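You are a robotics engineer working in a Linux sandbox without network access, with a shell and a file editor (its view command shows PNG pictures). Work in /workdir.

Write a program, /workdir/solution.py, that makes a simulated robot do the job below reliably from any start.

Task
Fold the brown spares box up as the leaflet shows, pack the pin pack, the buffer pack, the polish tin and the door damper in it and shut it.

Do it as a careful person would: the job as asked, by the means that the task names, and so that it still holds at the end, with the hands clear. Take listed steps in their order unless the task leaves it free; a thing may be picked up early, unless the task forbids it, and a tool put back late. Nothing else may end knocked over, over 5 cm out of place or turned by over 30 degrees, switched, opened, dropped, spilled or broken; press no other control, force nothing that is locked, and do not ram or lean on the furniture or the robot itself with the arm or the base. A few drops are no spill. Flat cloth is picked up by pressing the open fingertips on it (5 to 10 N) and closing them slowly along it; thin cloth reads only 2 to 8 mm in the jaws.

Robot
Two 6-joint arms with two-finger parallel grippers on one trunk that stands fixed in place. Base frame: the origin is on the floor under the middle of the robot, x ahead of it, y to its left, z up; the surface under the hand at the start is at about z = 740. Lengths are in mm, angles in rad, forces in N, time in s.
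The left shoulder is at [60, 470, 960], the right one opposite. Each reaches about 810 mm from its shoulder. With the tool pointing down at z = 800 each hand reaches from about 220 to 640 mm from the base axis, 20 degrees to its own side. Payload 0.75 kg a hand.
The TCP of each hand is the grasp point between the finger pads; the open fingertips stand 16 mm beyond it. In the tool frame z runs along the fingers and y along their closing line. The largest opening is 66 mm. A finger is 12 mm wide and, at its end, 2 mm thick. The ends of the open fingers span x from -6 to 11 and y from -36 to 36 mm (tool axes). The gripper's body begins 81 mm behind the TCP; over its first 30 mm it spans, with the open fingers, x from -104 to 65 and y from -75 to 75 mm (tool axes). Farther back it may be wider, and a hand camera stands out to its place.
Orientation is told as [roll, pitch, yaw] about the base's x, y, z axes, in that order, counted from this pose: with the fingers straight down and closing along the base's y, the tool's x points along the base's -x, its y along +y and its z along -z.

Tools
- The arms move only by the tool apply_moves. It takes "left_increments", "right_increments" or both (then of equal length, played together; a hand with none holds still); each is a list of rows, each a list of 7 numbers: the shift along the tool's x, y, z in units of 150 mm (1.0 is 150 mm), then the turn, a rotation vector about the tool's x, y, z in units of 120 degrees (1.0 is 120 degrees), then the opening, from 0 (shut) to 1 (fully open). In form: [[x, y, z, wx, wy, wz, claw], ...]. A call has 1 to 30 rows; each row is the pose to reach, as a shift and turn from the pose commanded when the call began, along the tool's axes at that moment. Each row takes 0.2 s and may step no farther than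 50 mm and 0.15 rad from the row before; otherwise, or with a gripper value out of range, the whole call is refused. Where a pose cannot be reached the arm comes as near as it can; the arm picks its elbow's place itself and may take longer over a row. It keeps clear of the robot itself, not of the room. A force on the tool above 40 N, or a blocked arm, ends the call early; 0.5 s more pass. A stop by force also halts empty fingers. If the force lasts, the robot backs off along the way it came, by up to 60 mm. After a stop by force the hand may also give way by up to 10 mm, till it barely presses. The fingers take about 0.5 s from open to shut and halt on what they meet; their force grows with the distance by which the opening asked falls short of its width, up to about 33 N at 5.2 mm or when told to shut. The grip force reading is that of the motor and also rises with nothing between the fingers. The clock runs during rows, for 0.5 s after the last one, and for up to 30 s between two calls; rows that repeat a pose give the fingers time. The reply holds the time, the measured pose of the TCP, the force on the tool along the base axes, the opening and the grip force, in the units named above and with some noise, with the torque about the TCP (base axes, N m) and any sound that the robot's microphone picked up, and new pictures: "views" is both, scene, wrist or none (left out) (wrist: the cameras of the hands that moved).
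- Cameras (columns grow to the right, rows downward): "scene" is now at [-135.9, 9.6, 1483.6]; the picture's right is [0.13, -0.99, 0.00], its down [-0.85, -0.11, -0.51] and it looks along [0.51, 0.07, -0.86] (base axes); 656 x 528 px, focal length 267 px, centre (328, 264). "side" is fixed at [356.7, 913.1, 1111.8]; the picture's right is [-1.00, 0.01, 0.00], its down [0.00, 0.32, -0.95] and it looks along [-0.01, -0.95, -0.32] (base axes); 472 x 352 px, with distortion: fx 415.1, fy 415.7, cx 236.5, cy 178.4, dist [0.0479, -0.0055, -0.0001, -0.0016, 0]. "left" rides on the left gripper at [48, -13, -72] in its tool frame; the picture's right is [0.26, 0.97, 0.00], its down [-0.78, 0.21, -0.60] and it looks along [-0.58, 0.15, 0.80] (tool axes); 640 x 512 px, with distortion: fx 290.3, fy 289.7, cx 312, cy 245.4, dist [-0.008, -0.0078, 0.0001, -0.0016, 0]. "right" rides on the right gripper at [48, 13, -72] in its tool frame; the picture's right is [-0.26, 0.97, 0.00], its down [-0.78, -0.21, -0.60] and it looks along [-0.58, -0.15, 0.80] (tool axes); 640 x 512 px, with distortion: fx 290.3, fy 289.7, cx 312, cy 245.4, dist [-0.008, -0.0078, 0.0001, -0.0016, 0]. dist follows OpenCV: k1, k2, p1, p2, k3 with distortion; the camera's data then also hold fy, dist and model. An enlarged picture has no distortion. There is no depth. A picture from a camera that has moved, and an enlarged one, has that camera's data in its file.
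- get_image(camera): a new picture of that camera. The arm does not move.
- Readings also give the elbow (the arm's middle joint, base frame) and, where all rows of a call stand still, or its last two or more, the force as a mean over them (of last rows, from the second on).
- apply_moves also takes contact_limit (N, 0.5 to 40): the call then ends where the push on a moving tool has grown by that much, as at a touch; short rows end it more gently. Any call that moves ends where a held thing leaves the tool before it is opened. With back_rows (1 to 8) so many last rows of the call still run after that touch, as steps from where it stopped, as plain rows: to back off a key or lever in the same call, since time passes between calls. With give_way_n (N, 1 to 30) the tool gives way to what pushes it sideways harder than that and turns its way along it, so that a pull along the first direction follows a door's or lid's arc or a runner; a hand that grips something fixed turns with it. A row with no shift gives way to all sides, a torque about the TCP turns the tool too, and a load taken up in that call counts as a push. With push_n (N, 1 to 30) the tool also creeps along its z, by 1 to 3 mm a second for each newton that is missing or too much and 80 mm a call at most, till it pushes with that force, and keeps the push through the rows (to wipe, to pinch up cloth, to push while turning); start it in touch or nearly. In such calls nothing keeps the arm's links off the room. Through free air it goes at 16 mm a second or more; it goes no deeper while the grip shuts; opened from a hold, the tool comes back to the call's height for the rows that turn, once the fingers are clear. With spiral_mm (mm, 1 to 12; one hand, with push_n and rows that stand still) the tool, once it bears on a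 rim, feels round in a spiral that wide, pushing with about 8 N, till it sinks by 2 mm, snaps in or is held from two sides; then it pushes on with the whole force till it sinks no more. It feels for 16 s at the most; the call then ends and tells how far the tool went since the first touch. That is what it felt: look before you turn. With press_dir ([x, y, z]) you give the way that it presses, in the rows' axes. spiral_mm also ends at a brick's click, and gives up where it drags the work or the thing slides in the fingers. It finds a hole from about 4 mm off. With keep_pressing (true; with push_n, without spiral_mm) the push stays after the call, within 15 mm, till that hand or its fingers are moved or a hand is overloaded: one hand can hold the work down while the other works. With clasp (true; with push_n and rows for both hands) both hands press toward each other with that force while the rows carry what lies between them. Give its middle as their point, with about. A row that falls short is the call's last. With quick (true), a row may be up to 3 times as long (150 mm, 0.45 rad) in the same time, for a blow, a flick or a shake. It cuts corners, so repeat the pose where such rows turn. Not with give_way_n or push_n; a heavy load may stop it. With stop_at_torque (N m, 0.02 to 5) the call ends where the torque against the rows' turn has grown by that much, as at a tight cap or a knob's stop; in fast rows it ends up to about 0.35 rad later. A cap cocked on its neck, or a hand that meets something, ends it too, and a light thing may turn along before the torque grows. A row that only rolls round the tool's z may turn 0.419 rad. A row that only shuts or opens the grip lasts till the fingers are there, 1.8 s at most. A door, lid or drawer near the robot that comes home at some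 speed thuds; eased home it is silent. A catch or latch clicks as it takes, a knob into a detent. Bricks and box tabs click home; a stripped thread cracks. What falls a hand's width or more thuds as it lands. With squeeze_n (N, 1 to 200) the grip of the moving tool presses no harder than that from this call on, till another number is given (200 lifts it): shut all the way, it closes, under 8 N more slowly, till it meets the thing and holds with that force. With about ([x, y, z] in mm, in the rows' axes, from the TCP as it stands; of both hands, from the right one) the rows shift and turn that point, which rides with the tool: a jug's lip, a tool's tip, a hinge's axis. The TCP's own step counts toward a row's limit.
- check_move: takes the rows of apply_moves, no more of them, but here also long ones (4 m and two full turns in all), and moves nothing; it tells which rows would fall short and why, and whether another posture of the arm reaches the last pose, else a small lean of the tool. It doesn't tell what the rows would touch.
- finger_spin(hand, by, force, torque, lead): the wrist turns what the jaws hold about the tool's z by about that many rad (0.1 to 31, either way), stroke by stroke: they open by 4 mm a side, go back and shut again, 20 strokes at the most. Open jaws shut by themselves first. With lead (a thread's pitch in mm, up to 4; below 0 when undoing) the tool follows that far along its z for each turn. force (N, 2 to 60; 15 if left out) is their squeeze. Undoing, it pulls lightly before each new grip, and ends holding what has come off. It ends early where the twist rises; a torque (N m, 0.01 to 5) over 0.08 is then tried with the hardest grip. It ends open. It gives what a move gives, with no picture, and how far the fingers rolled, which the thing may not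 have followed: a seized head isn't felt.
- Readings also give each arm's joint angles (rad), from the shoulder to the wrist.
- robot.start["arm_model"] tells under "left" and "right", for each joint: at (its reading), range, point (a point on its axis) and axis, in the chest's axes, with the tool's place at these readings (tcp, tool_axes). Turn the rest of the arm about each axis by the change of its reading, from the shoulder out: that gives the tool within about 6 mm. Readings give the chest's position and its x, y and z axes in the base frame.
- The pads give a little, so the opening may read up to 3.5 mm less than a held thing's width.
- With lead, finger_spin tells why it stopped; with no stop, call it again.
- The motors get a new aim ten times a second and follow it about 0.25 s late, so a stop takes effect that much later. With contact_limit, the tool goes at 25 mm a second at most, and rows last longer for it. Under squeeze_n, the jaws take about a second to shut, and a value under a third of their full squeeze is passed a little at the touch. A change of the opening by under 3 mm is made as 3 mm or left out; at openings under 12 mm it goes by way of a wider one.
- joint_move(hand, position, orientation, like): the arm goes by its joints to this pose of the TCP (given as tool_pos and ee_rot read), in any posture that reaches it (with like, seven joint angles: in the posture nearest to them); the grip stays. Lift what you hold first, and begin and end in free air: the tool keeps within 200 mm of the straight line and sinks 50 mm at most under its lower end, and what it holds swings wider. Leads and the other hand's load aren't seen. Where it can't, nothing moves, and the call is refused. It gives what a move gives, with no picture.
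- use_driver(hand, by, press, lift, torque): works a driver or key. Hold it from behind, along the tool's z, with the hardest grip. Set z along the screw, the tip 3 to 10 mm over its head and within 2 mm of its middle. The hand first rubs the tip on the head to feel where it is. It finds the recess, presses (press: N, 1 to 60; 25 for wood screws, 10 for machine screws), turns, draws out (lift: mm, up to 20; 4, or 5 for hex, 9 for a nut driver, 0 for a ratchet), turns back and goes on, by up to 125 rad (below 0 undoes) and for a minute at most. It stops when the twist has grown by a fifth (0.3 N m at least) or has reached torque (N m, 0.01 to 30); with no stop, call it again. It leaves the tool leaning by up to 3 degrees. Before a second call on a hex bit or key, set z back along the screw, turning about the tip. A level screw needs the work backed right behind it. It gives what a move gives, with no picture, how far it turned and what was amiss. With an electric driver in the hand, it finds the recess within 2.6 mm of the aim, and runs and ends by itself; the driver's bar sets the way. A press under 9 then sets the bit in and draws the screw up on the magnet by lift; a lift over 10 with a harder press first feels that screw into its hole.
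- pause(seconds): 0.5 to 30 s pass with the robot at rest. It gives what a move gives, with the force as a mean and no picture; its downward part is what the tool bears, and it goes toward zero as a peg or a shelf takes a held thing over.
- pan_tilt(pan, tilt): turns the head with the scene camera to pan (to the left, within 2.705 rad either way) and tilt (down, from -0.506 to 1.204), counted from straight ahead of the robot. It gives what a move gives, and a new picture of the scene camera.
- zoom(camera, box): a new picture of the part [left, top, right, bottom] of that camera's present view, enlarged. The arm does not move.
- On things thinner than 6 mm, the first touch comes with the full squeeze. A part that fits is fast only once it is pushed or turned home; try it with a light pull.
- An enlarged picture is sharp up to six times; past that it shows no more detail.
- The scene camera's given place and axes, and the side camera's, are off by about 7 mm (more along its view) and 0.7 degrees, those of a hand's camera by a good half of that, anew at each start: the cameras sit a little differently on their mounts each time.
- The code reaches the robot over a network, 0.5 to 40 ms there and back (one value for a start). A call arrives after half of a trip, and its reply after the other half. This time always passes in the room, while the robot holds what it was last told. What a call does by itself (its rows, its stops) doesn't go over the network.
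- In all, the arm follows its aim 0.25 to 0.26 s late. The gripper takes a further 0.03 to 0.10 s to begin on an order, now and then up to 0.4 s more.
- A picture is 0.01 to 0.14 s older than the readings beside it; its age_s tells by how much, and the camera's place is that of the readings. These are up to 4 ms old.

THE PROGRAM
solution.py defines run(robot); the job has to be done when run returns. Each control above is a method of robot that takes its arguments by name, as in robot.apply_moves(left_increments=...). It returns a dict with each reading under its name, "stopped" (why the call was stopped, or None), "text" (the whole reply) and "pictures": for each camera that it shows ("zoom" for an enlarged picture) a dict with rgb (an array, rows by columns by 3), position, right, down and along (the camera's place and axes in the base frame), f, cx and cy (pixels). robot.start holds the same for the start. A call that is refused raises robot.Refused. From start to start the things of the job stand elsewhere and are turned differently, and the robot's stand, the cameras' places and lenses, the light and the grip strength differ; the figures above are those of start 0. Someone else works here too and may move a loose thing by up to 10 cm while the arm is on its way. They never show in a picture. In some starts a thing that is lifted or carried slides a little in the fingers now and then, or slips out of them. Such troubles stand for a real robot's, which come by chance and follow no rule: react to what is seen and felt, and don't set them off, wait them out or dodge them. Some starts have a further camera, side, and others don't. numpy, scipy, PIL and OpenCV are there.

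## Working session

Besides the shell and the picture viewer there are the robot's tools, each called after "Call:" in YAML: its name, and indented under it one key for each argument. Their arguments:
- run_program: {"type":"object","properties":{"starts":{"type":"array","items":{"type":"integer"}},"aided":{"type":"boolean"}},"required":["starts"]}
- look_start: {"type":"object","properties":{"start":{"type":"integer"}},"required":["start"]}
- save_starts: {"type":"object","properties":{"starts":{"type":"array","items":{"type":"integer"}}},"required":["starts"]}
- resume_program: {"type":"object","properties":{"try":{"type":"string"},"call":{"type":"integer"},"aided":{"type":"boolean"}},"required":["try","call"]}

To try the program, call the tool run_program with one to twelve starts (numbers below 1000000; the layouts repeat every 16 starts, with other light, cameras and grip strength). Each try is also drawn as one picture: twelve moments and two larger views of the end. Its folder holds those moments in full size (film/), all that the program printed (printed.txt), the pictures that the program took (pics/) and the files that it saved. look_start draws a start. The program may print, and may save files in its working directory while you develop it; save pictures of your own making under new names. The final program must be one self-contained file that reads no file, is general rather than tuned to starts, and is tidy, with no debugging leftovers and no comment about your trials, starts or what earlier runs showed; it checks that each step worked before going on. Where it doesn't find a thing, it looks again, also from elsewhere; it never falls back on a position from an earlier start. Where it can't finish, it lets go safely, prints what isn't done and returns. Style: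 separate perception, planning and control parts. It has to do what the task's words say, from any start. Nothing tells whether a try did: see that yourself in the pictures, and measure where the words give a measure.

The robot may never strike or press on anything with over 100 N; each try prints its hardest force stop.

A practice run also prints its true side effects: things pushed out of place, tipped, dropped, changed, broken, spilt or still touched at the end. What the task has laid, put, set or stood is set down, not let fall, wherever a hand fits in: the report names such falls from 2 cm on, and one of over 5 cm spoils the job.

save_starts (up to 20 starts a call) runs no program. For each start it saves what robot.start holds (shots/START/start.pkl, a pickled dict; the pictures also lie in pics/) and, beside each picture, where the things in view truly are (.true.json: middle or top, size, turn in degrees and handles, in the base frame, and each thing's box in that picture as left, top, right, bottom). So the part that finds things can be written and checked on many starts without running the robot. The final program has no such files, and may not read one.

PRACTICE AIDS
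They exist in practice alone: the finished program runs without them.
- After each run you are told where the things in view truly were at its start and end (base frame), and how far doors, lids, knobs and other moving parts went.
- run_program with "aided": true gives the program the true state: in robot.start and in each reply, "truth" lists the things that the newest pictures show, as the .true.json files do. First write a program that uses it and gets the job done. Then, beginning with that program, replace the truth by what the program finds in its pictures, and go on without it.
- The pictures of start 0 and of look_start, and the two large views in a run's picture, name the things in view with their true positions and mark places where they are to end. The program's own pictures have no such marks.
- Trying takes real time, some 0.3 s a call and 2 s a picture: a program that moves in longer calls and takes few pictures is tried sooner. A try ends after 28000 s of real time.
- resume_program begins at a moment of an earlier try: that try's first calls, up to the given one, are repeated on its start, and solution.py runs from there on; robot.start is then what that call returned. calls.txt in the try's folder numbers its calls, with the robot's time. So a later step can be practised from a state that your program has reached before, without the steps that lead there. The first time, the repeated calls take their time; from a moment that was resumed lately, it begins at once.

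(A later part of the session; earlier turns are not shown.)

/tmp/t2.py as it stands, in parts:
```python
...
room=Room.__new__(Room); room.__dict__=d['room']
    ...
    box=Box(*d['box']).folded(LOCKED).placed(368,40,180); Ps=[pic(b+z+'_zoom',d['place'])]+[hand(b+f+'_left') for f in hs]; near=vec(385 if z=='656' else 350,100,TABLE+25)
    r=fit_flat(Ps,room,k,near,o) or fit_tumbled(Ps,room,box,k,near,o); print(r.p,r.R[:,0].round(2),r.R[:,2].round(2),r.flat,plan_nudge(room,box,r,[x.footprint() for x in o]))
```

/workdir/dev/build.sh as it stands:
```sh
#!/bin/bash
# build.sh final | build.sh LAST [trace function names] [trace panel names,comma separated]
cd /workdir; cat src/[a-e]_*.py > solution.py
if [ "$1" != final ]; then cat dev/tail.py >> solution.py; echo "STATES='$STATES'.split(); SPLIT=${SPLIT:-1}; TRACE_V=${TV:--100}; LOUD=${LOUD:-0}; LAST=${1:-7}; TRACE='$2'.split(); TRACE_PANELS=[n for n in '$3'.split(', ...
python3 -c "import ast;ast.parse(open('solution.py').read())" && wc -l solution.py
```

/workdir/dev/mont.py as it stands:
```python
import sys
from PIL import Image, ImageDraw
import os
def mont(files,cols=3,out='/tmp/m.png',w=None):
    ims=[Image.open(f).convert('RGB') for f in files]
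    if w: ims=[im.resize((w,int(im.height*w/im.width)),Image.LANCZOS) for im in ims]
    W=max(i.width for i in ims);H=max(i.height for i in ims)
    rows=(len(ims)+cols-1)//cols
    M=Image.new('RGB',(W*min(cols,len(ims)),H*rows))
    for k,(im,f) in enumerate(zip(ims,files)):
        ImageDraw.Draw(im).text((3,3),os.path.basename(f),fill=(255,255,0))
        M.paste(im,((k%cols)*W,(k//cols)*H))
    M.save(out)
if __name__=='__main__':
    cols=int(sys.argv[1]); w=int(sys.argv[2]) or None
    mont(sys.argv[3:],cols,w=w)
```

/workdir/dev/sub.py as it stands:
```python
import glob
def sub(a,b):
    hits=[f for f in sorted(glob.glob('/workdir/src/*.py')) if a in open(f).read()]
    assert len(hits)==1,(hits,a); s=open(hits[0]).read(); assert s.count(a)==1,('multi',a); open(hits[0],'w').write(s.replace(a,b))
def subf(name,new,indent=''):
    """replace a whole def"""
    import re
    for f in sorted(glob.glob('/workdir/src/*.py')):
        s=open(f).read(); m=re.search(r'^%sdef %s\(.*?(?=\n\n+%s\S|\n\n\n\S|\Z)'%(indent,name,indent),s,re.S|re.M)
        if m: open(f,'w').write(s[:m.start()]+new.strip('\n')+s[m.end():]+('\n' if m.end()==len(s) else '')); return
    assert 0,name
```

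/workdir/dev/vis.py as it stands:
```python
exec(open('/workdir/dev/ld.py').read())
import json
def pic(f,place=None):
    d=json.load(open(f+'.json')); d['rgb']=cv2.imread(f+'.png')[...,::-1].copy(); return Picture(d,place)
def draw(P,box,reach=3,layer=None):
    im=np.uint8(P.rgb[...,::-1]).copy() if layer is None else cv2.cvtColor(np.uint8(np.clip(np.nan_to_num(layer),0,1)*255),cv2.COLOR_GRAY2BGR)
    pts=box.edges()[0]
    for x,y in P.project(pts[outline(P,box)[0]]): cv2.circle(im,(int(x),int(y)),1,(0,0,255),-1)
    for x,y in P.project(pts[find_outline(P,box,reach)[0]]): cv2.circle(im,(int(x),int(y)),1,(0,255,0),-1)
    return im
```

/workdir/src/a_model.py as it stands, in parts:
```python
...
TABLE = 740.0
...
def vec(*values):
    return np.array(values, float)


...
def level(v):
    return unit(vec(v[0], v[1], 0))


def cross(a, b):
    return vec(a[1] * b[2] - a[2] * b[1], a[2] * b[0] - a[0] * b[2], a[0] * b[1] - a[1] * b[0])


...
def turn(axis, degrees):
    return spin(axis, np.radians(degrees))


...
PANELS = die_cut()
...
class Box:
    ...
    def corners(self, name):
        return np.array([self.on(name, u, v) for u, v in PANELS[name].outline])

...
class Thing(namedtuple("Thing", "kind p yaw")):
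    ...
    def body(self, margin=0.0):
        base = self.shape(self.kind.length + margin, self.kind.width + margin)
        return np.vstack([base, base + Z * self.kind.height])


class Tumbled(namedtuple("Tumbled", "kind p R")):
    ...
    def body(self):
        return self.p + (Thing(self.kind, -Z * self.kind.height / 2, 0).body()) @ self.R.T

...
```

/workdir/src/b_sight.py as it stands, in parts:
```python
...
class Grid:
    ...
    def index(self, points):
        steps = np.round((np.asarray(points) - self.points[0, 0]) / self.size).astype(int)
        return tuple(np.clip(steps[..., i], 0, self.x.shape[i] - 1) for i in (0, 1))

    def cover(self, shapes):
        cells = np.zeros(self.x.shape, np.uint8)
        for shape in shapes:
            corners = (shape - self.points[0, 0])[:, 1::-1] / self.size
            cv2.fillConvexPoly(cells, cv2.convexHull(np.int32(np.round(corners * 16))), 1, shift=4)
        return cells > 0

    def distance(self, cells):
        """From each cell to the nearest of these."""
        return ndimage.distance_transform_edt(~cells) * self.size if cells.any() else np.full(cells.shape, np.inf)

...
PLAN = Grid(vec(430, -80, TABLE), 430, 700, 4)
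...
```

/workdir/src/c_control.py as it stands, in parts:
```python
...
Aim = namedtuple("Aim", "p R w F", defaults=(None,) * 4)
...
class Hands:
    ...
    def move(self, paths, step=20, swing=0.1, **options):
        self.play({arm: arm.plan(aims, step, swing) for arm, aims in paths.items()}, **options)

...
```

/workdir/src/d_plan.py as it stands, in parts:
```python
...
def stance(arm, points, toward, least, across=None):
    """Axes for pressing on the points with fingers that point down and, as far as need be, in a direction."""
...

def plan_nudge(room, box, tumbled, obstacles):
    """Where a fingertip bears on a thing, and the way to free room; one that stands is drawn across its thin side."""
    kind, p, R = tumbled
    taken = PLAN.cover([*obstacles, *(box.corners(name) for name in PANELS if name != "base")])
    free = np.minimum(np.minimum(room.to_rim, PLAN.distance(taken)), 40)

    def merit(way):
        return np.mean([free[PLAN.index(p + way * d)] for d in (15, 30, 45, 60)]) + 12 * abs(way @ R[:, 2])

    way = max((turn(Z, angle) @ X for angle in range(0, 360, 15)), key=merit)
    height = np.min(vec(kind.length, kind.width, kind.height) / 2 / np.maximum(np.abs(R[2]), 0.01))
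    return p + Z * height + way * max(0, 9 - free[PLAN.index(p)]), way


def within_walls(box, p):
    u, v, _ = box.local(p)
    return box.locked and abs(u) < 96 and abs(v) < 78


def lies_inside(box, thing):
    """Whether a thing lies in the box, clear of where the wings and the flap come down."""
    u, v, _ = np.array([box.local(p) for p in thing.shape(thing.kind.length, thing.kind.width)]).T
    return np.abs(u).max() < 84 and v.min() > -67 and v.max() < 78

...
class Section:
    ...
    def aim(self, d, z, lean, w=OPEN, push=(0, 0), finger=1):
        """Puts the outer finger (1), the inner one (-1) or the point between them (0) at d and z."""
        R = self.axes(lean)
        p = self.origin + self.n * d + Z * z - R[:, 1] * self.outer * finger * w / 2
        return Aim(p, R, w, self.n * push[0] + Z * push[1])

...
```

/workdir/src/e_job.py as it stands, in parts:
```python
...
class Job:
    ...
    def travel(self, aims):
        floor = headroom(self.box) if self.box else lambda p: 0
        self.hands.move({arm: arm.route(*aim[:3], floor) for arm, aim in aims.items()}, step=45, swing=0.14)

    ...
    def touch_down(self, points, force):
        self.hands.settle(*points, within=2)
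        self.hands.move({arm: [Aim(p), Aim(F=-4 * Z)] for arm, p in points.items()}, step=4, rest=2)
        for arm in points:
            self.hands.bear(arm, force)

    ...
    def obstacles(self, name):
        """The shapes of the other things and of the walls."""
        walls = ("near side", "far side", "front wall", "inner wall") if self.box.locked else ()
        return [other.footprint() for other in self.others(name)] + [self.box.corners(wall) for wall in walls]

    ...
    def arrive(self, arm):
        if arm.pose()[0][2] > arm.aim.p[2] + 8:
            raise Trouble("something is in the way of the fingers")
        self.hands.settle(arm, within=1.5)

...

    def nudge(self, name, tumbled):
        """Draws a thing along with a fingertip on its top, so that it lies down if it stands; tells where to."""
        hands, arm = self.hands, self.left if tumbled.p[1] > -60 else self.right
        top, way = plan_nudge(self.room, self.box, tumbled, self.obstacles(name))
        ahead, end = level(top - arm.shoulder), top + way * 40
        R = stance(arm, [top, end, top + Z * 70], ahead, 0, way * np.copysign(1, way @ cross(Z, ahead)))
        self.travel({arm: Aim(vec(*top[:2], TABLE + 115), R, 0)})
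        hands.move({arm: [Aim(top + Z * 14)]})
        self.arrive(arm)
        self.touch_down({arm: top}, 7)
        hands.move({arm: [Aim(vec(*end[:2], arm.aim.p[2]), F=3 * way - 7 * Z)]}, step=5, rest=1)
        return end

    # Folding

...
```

```bash
cd /workdir; export STATES="1_745.0 12_818.4"; export HOOK='
name, near = {1: ("pin pack", vec(365,150,TABLE)), 12: ("buffer pack", vec(390,100,TABLE))}[START]
job.box = job.box.placed(365, 40, 180); job.hands.adrift = True; job.look(); job.find(); job.fallen.add(name)
try: job.recover(name, near)
except Trouble as e: print("RECOVER FAILED", e, loud=True)
'; LOUD=1 dev/build.sh 5
```

```text
2172 solution.py
```

Call:
resume_program:
  try: "071_start12"
  call: 591
  aided: true

```text
start 12: the program ran to its end; ended at 1976 s after 822 calls; force stops 0; side effects: none; picture: runs/074_start12/film.png
truly, at the start (base frame, mm): brown spares box middle [315.0, -128.0, 741.0], turned -149.0 degrees; pin pack middle [407.0, 131.0, 750.0], turned -168.0 degrees; brown spares box inside top [316.0, -130.0, 743.0], turned -149.0 degrees; buffer pack middle [566.0, 53.0, 749.0], turned -7.0 degrees; polish tin middle [222.0, 198.0, 749.0], turned -74.0 degrees; door damper middle [309.0, 122.0, 748.0], turned -154.0 degrees; brown spares box left front ear middle [364.0, 27.0, 741.0], turned to -0.0 degrees (shut 90.0, open 0.0); brown spares box back wall middle [370.0, -220.0, 741.0], turned to -0.0 degrees (shut 90.0, open 0.0); brown spares box right side middle [210.0, -191.0, 741.0], turned to 0.0 degrees (shut 90.0, open 0.0); brown spares box inner wall middle [230.0, 13.0, 741.0], turned to -0.0 degrees (shut 90.0, open 0.0); brown spares box left side middle [419.0, -65.0, 741.0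], turned to 0.0 degrees (shut 90.0, open 0.0); brown spares box wall top middle [244.0, -12.0, 741.0], turned to -0.0 degrees (shut 90.0, open 0.0); brown spares box front wall middle [259.0, -36.0, 741.0], turned to -0.0 degrees (shut 90.0, open 0.0); brown spares box right back ear middle [266.0, -283.0, 741.0], turned to 0.0 degrees (shut 90.0, open 0.0); brown spares box left back ear middle [475.0, -156.0, 741.0], turned to 0.0 degrees (shut 90.0, open 0.0); brown spares box right front ear middle [155.0, -99.0, 741.0], turned to -0.0 degrees (shut 90.0, open 0.0)
truly, at the end (base frame, mm): brown spares box middle [365.0, 45.0, 741.0], turned 179.0 degrees; pin pack middle [403.0, 59.0, 753.0], turned 89.0 degrees; brown spares box inside top [364.0, 44.0, 743.0], turned 179.0 degrees; buffer pack middle [328.0, 65.0, 752.0], turned -89.0 degrees; polish tin middle [401.0, 2.0, 752.0], turned 13.0 degrees; door damper middle [325.0, 10.0, 751.0], turned 179.0 degrees; brown spares box lid flap middle [362.0, -217.0, 874.0], turned to 1.4 degrees (shut 90.0, open 0.0); brown spares box lid middle [363.0, -141.0, 813.0], turned to 10.3 degrees (shut 90.0, open 0.0); brown spares box right lid wing middle [251.0, -143.0, 815.0], turned to 0.1 degrees (shut 90.0, open 0.0); brown spares box left lid wing middle [474.0, -145.0, 815.0], turned to 0.1 degrees (shut 90.0, open 0.0); brown spares box wall top middle [365.0, 124.0, 793.0], turned to 84.9 degrees (shut 90.0, open 0.0); brown spares box front wall middle [365.0, 127.0, 767.0], turned to 89.5 degrees (shut 90.0, open 0.0); brown spares box inner wall middle [365.0, 120.0, 768.0], turned to 94.2 degrees (shut 90.0, open 0.0); leaflet middle [665.0, -223.0, 873.0], turned -77.0 degrees
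truly, parts that move: brown spares box left front ear turns from 90 (shut) to 0 (open) degrees: -0 at the start, -0 to -0 on the way, -0 at the end; brown spares box back wall turns from 90 (shut) to 0 (open) degrees: -0 at the start, -0 to 29.2 on the way, 28.2 at the end; brown spares box right side turns from 90 (shut) to 0 (open) degrees: 0 at the start, 0 to 90 on the way, 90 at the end; brown spares box inner wall turns from 90 (shut) to 0 (open) degrees: -0 at the start, -0 to 95 on the way, 94.2 at the end; brown spares box left side turns from 90 (shut) to 0 (open) degrees: 0 at the start, 0 to 90 on the way, 89.9 at the end; brown spares box wall top turns from 90 (shut) to 0 (open) degrees: -0 at the start, -0 to 85.5 on the way, 84.9 at the end; brown spares box front wall turns from 90 (shut) to 0 (open) degrees: -0 at the start, -0 to 89.8 on the way, 89.5 at the end; brown spares box right back ear turns from 90 (shut) to 0 (open) degrees: 0 at the start, 0 to 91.8 on the way, 91.7 at the end
 #1043 nudged to [340.2  81.3 797.5] tip [333.4  81.4 791.2] F [ 4.6 -4.6 -1.7]
   #1060 inspect buffer pack [374.1 102.  785.9] L [ 0.2 -0.7 -0.7] T [-0.1 -0.7  0.7] TUMBLED | truth [375.0, 101.0, 788.0] -76.0 41
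   #1066 nudged to [339.5  82.  798.3] tip [331.3  80.5 791.2] F [ 4.4 -4.1 -0.9]
   #1083 inspect buffer pack [374.4 101.4 785. ] L [ 0.2 -0.7 -0.6] T [-0.1 -0.7  0.7] TUMBLED | truth [374.0, 101.0, 788.0] -76.0 41
   #1088 nudged to [339.7  81.4 797. ] tip [333.7  80.9 791.8] F [ 4.3 -5.1 -0.4]
   #1105 inspect buffer pack [372.1 102.5 784.6] L [ 0.2 -0.7 -0.6] T [-0.1 -0.7  0.7] TUMBLED | truth [373.0, 102.0, 788.0] -76.0 41
   #1111 nudged to [337.4  82.4 796.8] tip [330.8  83.4 789.8] F [ 3.2 -4.5 -1.1]
   #1111 TROUBLE the buffer pack cannot be laid flat @ recover:1611
   #1117 carry l buffer pack (396,117)->(322,72) tilt 0 roll 0
   #1139 inspect buffer pack [371.7 102.7 784. ] L [ 0.2 -0.7 -0.7] T [-0.1 -0.7  0.7] TUMBLED | truth [372.0, 102.0, 788.0] -75.0 41
   #1145 nudged to [337.   82.7 796.3] tip [330.7  81.4 791.6] F [ 2.7 -4.1 -1.3]
   #1162 inspect buffer pack [370.8 102.9 785.3] L [-0.2  0.8  0.6] T [-0.2 -0.6  0.7] TUMBLED | truth [372.0, 102.0, 788.0] -75.0 41
   #1170 nudged to [336.1  82.9 797.4] tip [329.2  82.2 791.7] F [ 4.5 -4.6 -1.2]
   #1187 inspect buffer pack [371.2 102.5 784.8] L [ 0.2 -0.7 -0.6] T [-0.  -0.7  0.8] TUMBLED | truth [371.0, 102.0, 787.0] -75.0 41
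   #1192 nudged to [336.6  82.5 796.7] tip [329.8  81.7 791.5] F [ 3.1 -4.1 -1.7]
   #1209 inspect buffer pack [370.7 103.  784.6] L [ 0.2 -0.7 -0.7] T [ 0.  -0.7  0.7] TUMBLED | truth [371.0, 102.0, 787.0] -75.0 41
   #1217 nudged to [336.1  83.  796.9] tip [329.6  83.7 791.7] F [ 4.5 -4.3 -2.1]
   #1234 inspect buffer pack [370.6 102.8 785. ] L [ 0.2 -0.7 -0.6] T [-0.1 -0.7  0.7] TUMBLED | truth [371.0, 102.0, 787.0] -75.0 41
   #1240 nudged to [342.3  74.5 797.1] tip [334.   77.3 786.7] F [-3.1  3.6  0. ]
   #1257 inspect buffer pack [345.8  99.3 757.9] L [ 0.9 -0.5  0.1] T [0.5 0.9 0. ] TUMBLED | truth [345.0, 98.0, 761.0] -29.0 90
   #1262 nudged to [325.8  64.7 776. ] tip [318.1  68.2 763.7] F [-2.7  5.3  0.4]
   #1262 TROUBLE the buffer pack cannot be laid flat @ recover:1611
   #1268 tow (361,61,179)->(365,40)
   #1281 carry l buffer pack (342,72)->(327,63) tilt 0 roll 0
   #1304 carry l door damper (306,234)->(329,11) tilt 0 roll 0
END call 1323 t 1976 FW 90 top 85 IW 94 li 10 nfe 90 | pol(-39,44,12) pin(-40,-12,13) buf(35,-17,11 T180) doo(37,37,10)
```

```bash
cd /workdir; head -12 runs/074_start12/log.txt | cut -c1-170; cd runs/074_start12; sed -n '/^66[0-9] /p;/^67[0-9] /p' calls.txt | tr '\n' ';'; cd pics; ls *.png | head -24 | tr '\n' ' '; python3 ../../../dev/mont.py 4 330 $(ls *_zoom.png | sed -n '5p;9p;13p;17p') $(ls *_left.png | sed -n '3p;6p;9p;12p')
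```

```text
   #526 inspect buffer pack [384.6  94.8 785.3] L [ 0.2 -0.7 -0.6] T [-0.1 -0.7  0.7] TUMBLED | truth [385.0, 94.0, 788.0] -74.0 42
   #532 nudged to [347.1  73.1 797.4] tip [340.3  73.7 789.6] F [ 3.6 -4.4 -1.9]
   #549 inspect buffer pack [384.5  95.5 785.1] L [ 0.2 -0.7 -0.6] T [-0.  -0.7  0.7] TUMBLED | truth [385.0, 95.0, 788.0] -74.0 42
   #557 nudged to [347.   73.8 797.3] tip [340.7  72.7 791.3] F [ 4.  -4.1 -1.4]
   #574 inspect buffer pack [384.   96.2 785.3] L [ 0.2 -0.7 -0.7] T [-0.  -0.7  0.7] TUMBLED | truth [384.0, 95.0, 788.0] -74.0 42
   #579 nudged to [349.3  76.2 797.8] tip [342.3  76.5 792. ] F [ 4.4 -4.9 -1.8]
   #596 inspect buffer pack [382.2  96.8 786.1] L [-0.2  0.8  0.6] T [-0.2 -0.7  0.7] TUMBLED | truth [384.0, 96.0, 788.0] -75.0 42
   #602 nudged to [344.7  75.1 798.5] tip [337.7  75.6 790.8] F [ 3.9 -5.1 -0.6]
   #619 inspect buffer pack [382.6  96.1 785.7] L [ 0.2 -0.7 -0.7] T [-0.  -0.7  0.7] TUMBLED | truth [383.0, 96.0, 788.0] -75.0 42
   #624 nudged to [347.9  76.1 798. ] tip [339.8  74.6 792.2] F [ 4.6 -5.3 -1.2]
   #641 inspect buffer pack [382.   96.7 785.1] L [ 0.2 -0.7 -0.7] T [-0.  -0.7  0.7] TUMBLED | truth [382.0, 96.0, 788.0] -75.0 42
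   #648 nudged to [347.4  76.7 797.3] tip [340.4  76.6 791.9] F [ 4.4 -5.1 -1.9]
660 1008.7 s apply_moves;661 1012.9 s apply_moves;662 1014.0 s apply_moves;663 1015.9 s apply_moves;664 1017.0 s apply_moves;665 1019.8 s apply_moves;666 1020.8 s apply_moves;667 1021.9 s apply_moves;668 1024.9 s apply_moves;669 1024.9 s zoom;670 1025.1 s zoom;671 1025.5 s zoom;672 1025.6 s zoom;673 1029.3 s apply_moves;674 1030.2 s apply_moves;675 1030.2 s get_image;676 1031.4 s apply_moves;677 1032.5 s apply_moves;678 1032.5 s get_image;679 1033.8 s apply_moves;1000_zoom.png 1003_left.png 1006_left.png 1009_left.png 1024_zoom.png 1025_zoom.png 1026_zoom.png 1027_zoom.png 1030_left.png 1033_left.png 1037_left.png 1047_zoom.png 1048_zoom.png 1049_zoom.png 1050_zoom.png 1053_left.png 1056_left.png 1059_left.png 1070_zoom.png 1071_zoom.png 1072_zoom.png 1073_zoom.png 1076_left.png 1079_left.png 
```

View /tmp/m.png

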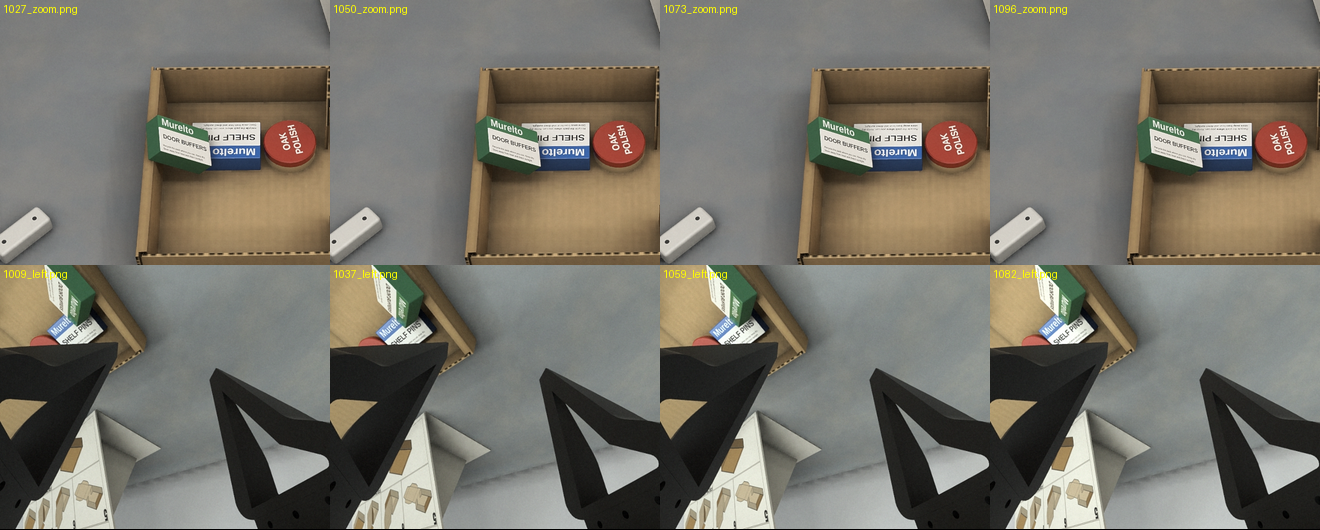

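```bash
cd /workdir; PYTHONPATH=dev python3 - <<'E'
from sub import *
subf('plan_nudge','''def plan_nudge(room, box, tumbled, obstacles):
    """A fingertip's way to free room and its push: from behind a thing that leans, else on its top."""
    kind, p, R = tumbled
    to_card = PLAN.distance(PLAN.cover([box.corners(name) for name in PANELS if name != "base"]))
    free = np.minimum.reduce([room.to_rim, to_card, PLAN.distance(PLAN.cover(obstacles))]).clip(0, 40)
    leans = 0.3 < abs(R[2, 2]) < 0.88

    def behind(way):
        return p - way * (np.max((p - tumbled.body()) @ way) + 7)

    def merit(way):
        ahead = np.mean([free[PLAN.index(p + way * d)] for d in (15, 30, 45, 60)])
        if leans:
            return ahead + 4 * min(10, *to_card[PLAN.index(np.linspace(behind(way), p + way * 25, 9))])
        return ahead + 12 * abs(way @ R[:, 2])

    way = max((turn(Z, angle) @ X for angle in range(0, 360, 15)), key=merit)
    if leans:
        return behind(way), p + way * 25, 0
    height = np.min(vec(kind.length, kind.width, kind.height) / 2 / np.maximum(np.abs(R[2]), 0.01))
    top = p + Z * height + way * max(0, 9 - to_card[PLAN.index(p)])
    return top, top + way * 40, 7
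''','')
subf('nudge','''    def nudge(self, name, tumbled):
        """Moves a thing along with a fingertip, so that it lies down if it stands or leans; tells where to."""
        hands, arm = self.hands, self.left if tumbled.p[1] > -60 else self.right
        start, end, force = plan_nudge(self.room, self.box, tumbled, self.obstacles(name))
        ahead, way = level(start - arm.shoulder), level(end - start)
        R = stance(arm, [start, end, start + Z * 70], ahead, 0, way * np.copysign(1, way @ cross(Z, ahead)))
        self.travel({arm: Aim(vec(*start[:2], TABLE + 115), R, 0)})
        hands.move({arm: [Aim(start + Z * 2 * force)]})
        self.arrive(arm)
        if force:
            self.touch_down({arm: start}, force)
        hands.move({arm: [Aim(vec(*end[:2], arm.aim.p[2]), F=force * (way / 2 - Z))]}, step=5, rest=1)
        return end
''','    ')
E
python3 /tmp/t2.py | grep -v polish; export STATES="1_745.0 12_818.4"; export HOOK='
name, near = {1: ("pin pack", vec(365,150,TABLE)), 12: ("buffer pack", vec(390,100,TABLE))}[START]
job.box = job.box.placed(365, 40, 180); job.hands.adrift = True; job.look(); job.find(); job.fallen.add(name)
try: job.recover(name, near)
except Trouble as e: print("RECOVER FAILED", e, loud=True); raise
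'; dev/build.sh 5
```

```text
[384.3  94.6 785.2] [ 0.2 -0.7 -0.6] [-0.  -0.7  0.8] False (array([410.7, 101.7, 785.2]), array([360.1,  88.1, 785.2]), 0)
[347.5 100.5 757.3] [1.  0.1 0.1] [ 0.1 -1.  -0. ] False (array([347.5, 100.5, 775.4]), array([337.2,  61.8, 775.4]), 7)
2183 solution.py
```

Call:
resume_program:
  try: "071_start12"
  call: 591
  aided: true

```text
start 12: the program ran to its end; ended at 1059 s after 107 calls; force stops 0; side effects: none; picture: runs/075_start12/film.png
truly, at the start (base frame, mm): brown spares box middle [315.0, -128.0, 741.0], turned -149.0 degrees; pin pack middle [407.0, 131.0, 750.0], turned -168.0 degrees; brown spares box inside top [316.0, -130.0, 743.0], turned -149.0 degrees; buffer pack middle [566.0, 53.0, 749.0], turned -7.0 degrees; polish tin middle [222.0, 198.0, 749.0], turned -74.0 degrees; door damper middle [309.0, 122.0, 748.0], turned -154.0 degrees; brown spares box left front ear middle [364.0, 27.0, 741.0], turned to -0.0 degrees (shut 90.0, open 0.0); brown spares box back wall middle [370.0, -220.0, 741.0], turned to -0.0 degrees (shut 90.0, open 0.0); brown spares box right side middle [210.0, -191.0, 741.0], turned to 0.0 degrees (shut 90.0, open 0.0); brown spares box inner wall middle [230.0, 13.0, 741.0], turned to -0.0 degrees (shut 90.0, open 0.0); brown spares box left side middle [419.0, -65.0, 741.0], turned to 0.0 degrees (shut 90.0, open 0.0); brown spares box wall top middle [244.0, -12.0, 741.0], turned to -0.0 degrees (shut 90.0, open 0.0); brown spares box front wall middle [259.0, -36.0, 741.0], turned to -0.0 degrees (shut 90.0, open 0.0); brown spares box right back ear middle [266.0, -283.0, 741.0], turned to 0.0 degrees (shut 90.0, open 0.0); brown spares box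 left back ear middle [475.0, -156.0, 741.0], turned to 0.0 degrees (shut 90.0, open 0.0); brown spares box right front ear middle [155.0, -99.0, 741.0], turned to -0.0 degrees (shut 90.0, open 0.0)
truly, at the end (base frame, mm): brown spares box middle [367.0, 38.0, 741.0], turned -179.0 degrees; pin pack middle [403.0, 55.0, 753.0], turned 90.0 degrees; brown spares box inside top [367.0, 36.0, 743.0], turned -179.0 degrees; buffer pack middle [328.0, 61.0, 752.0], turned -89.0 degrees; polish tin middle [403.0, -3.0, 752.0], turned 14.0 degrees; door damper middle [329.0, 1.0, 751.0], turned -179.0 degrees; brown spares box lid flap middle [370.0, -222.0, 878.0], turned to 1.4 degrees (shut 90.0, open 0.0); brown spares box lid middle [369.0, -147.0, 815.0], turned to 10.5 degrees (shut 90.0, open 0.0); brown spares box right lid wing middle [257.0, -151.0, 817.0], turned to 0.1 degrees (shut 90.0, open 0.0); brown spares box left lid wing middle [481.0, -148.0, 817.0], turned to 0.1 degrees (shut 90.0, open 0.0); brown spares box wall top middle [366.0, 117.0, 793.0], turned to 84.9 degrees (shut 90.0, open 0.0); brown spares box front wall middle [366.0, 120.0, 767.0], turned to 89.5 degrees (shut 90.0, open 0.0); brown spares box inner wall middle [366.0, 113.0, 768.0], turned to 94.2 degrees (shut 90.0, open 0.0); leaflet middle [665.0, -223.0, 873.0], turned -77.0 degrees
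truly, parts that move: brown spares box left front ear turns from 90 (shut) to 0 (open) degrees: -0 at the start, -0 to -0 on the way, -0 at the end; brown spares box back wall turns from 90 (shut) to 0 (open) degrees: -0 at the start, -0 to 29.2 on the way, 29.1 at the end; brown spares box right side turns from 90 (shut) to 0 (open) degrees: 0 at the start, 0 to 90 on the way, 90 at the end; brown spares box inner wall turns from 90 (shut) to 0 (open) degrees: -0 at the start, -0 to 95 on the way, 94.2 at the end; brown spares box left side turns from 90 (shut) to 0 (open) degrees: 0 at the start, 0 to 90 on the way, 90 at the end; brown spares box wall top turns from 90 (shut) to 0 (open) degrees: -0 at the start, -0 to 85.5 on the way, 84.9 at the end; brown spares box front wall turns from 90 (shut) to 0 (open) degrees: -0 at the start, -0 to 90 on the way, 89.5 at the end; brown spares box right back ear turns from 90 (shut) to 0 (open) degrees: 0 at the start, 0 to 91.8 on the way, 91.8 at the end
   #526 inspect buffer pack [384.   95.2 786. ] L [-0.2  0.8  0.6] T [-0.2 -0.6  0.7] TUMBLED | truth [385.0, 94.0, 788.0] -74.0 42
   #531 nudged to [359.8  88.7 786. ] tip [361.   87.3 788.2] F [ 4.5 -4.2 -1.4]
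   #547 inspect buffer pack [328.8  74.7 749. ] L [-0.9  0.5  0. ] T [0. 0. 1.] flat | truth [329.0, 73.0, 752.0] -29.0 180
END call 608 t 1059 FW 90 top 85 IW 94 li 10 nfe 90 | pol(-37,42,12) pin(-38,-15,13) buf(36,-21,11 T180) doo(36,38,10)
```

```bash
cd /workdir; rm -f state/*; for s in 0 8; do timeout 500 python3 dev/dry.py -q $s 2>&1 | cut -c1-200 & done; wait; STATES= HOOK= dev/build.sh 7; rm -rf src_076; cp -r src src_076; df -h /workdir | tail -1
```

```text
0 [350]  | withdraw=12@park:1383 sidefar=-29@crease:1706 sidenear=-21@crease:1706 flap=0@crease:1706 wingfar=-14@crease:1714 wingnear=-14@crease:1714
8 [393]  | withdraw=9@park:1383 sidefar=-28@crease:1706 sidenear=-21@crease:1714 flap=0@crease:1706 wingfar=-14@crease:1714 wingnear=-14@crease:1714
2178 solution.py
/dev/vda        252G  5.4G   76G   7% /
```

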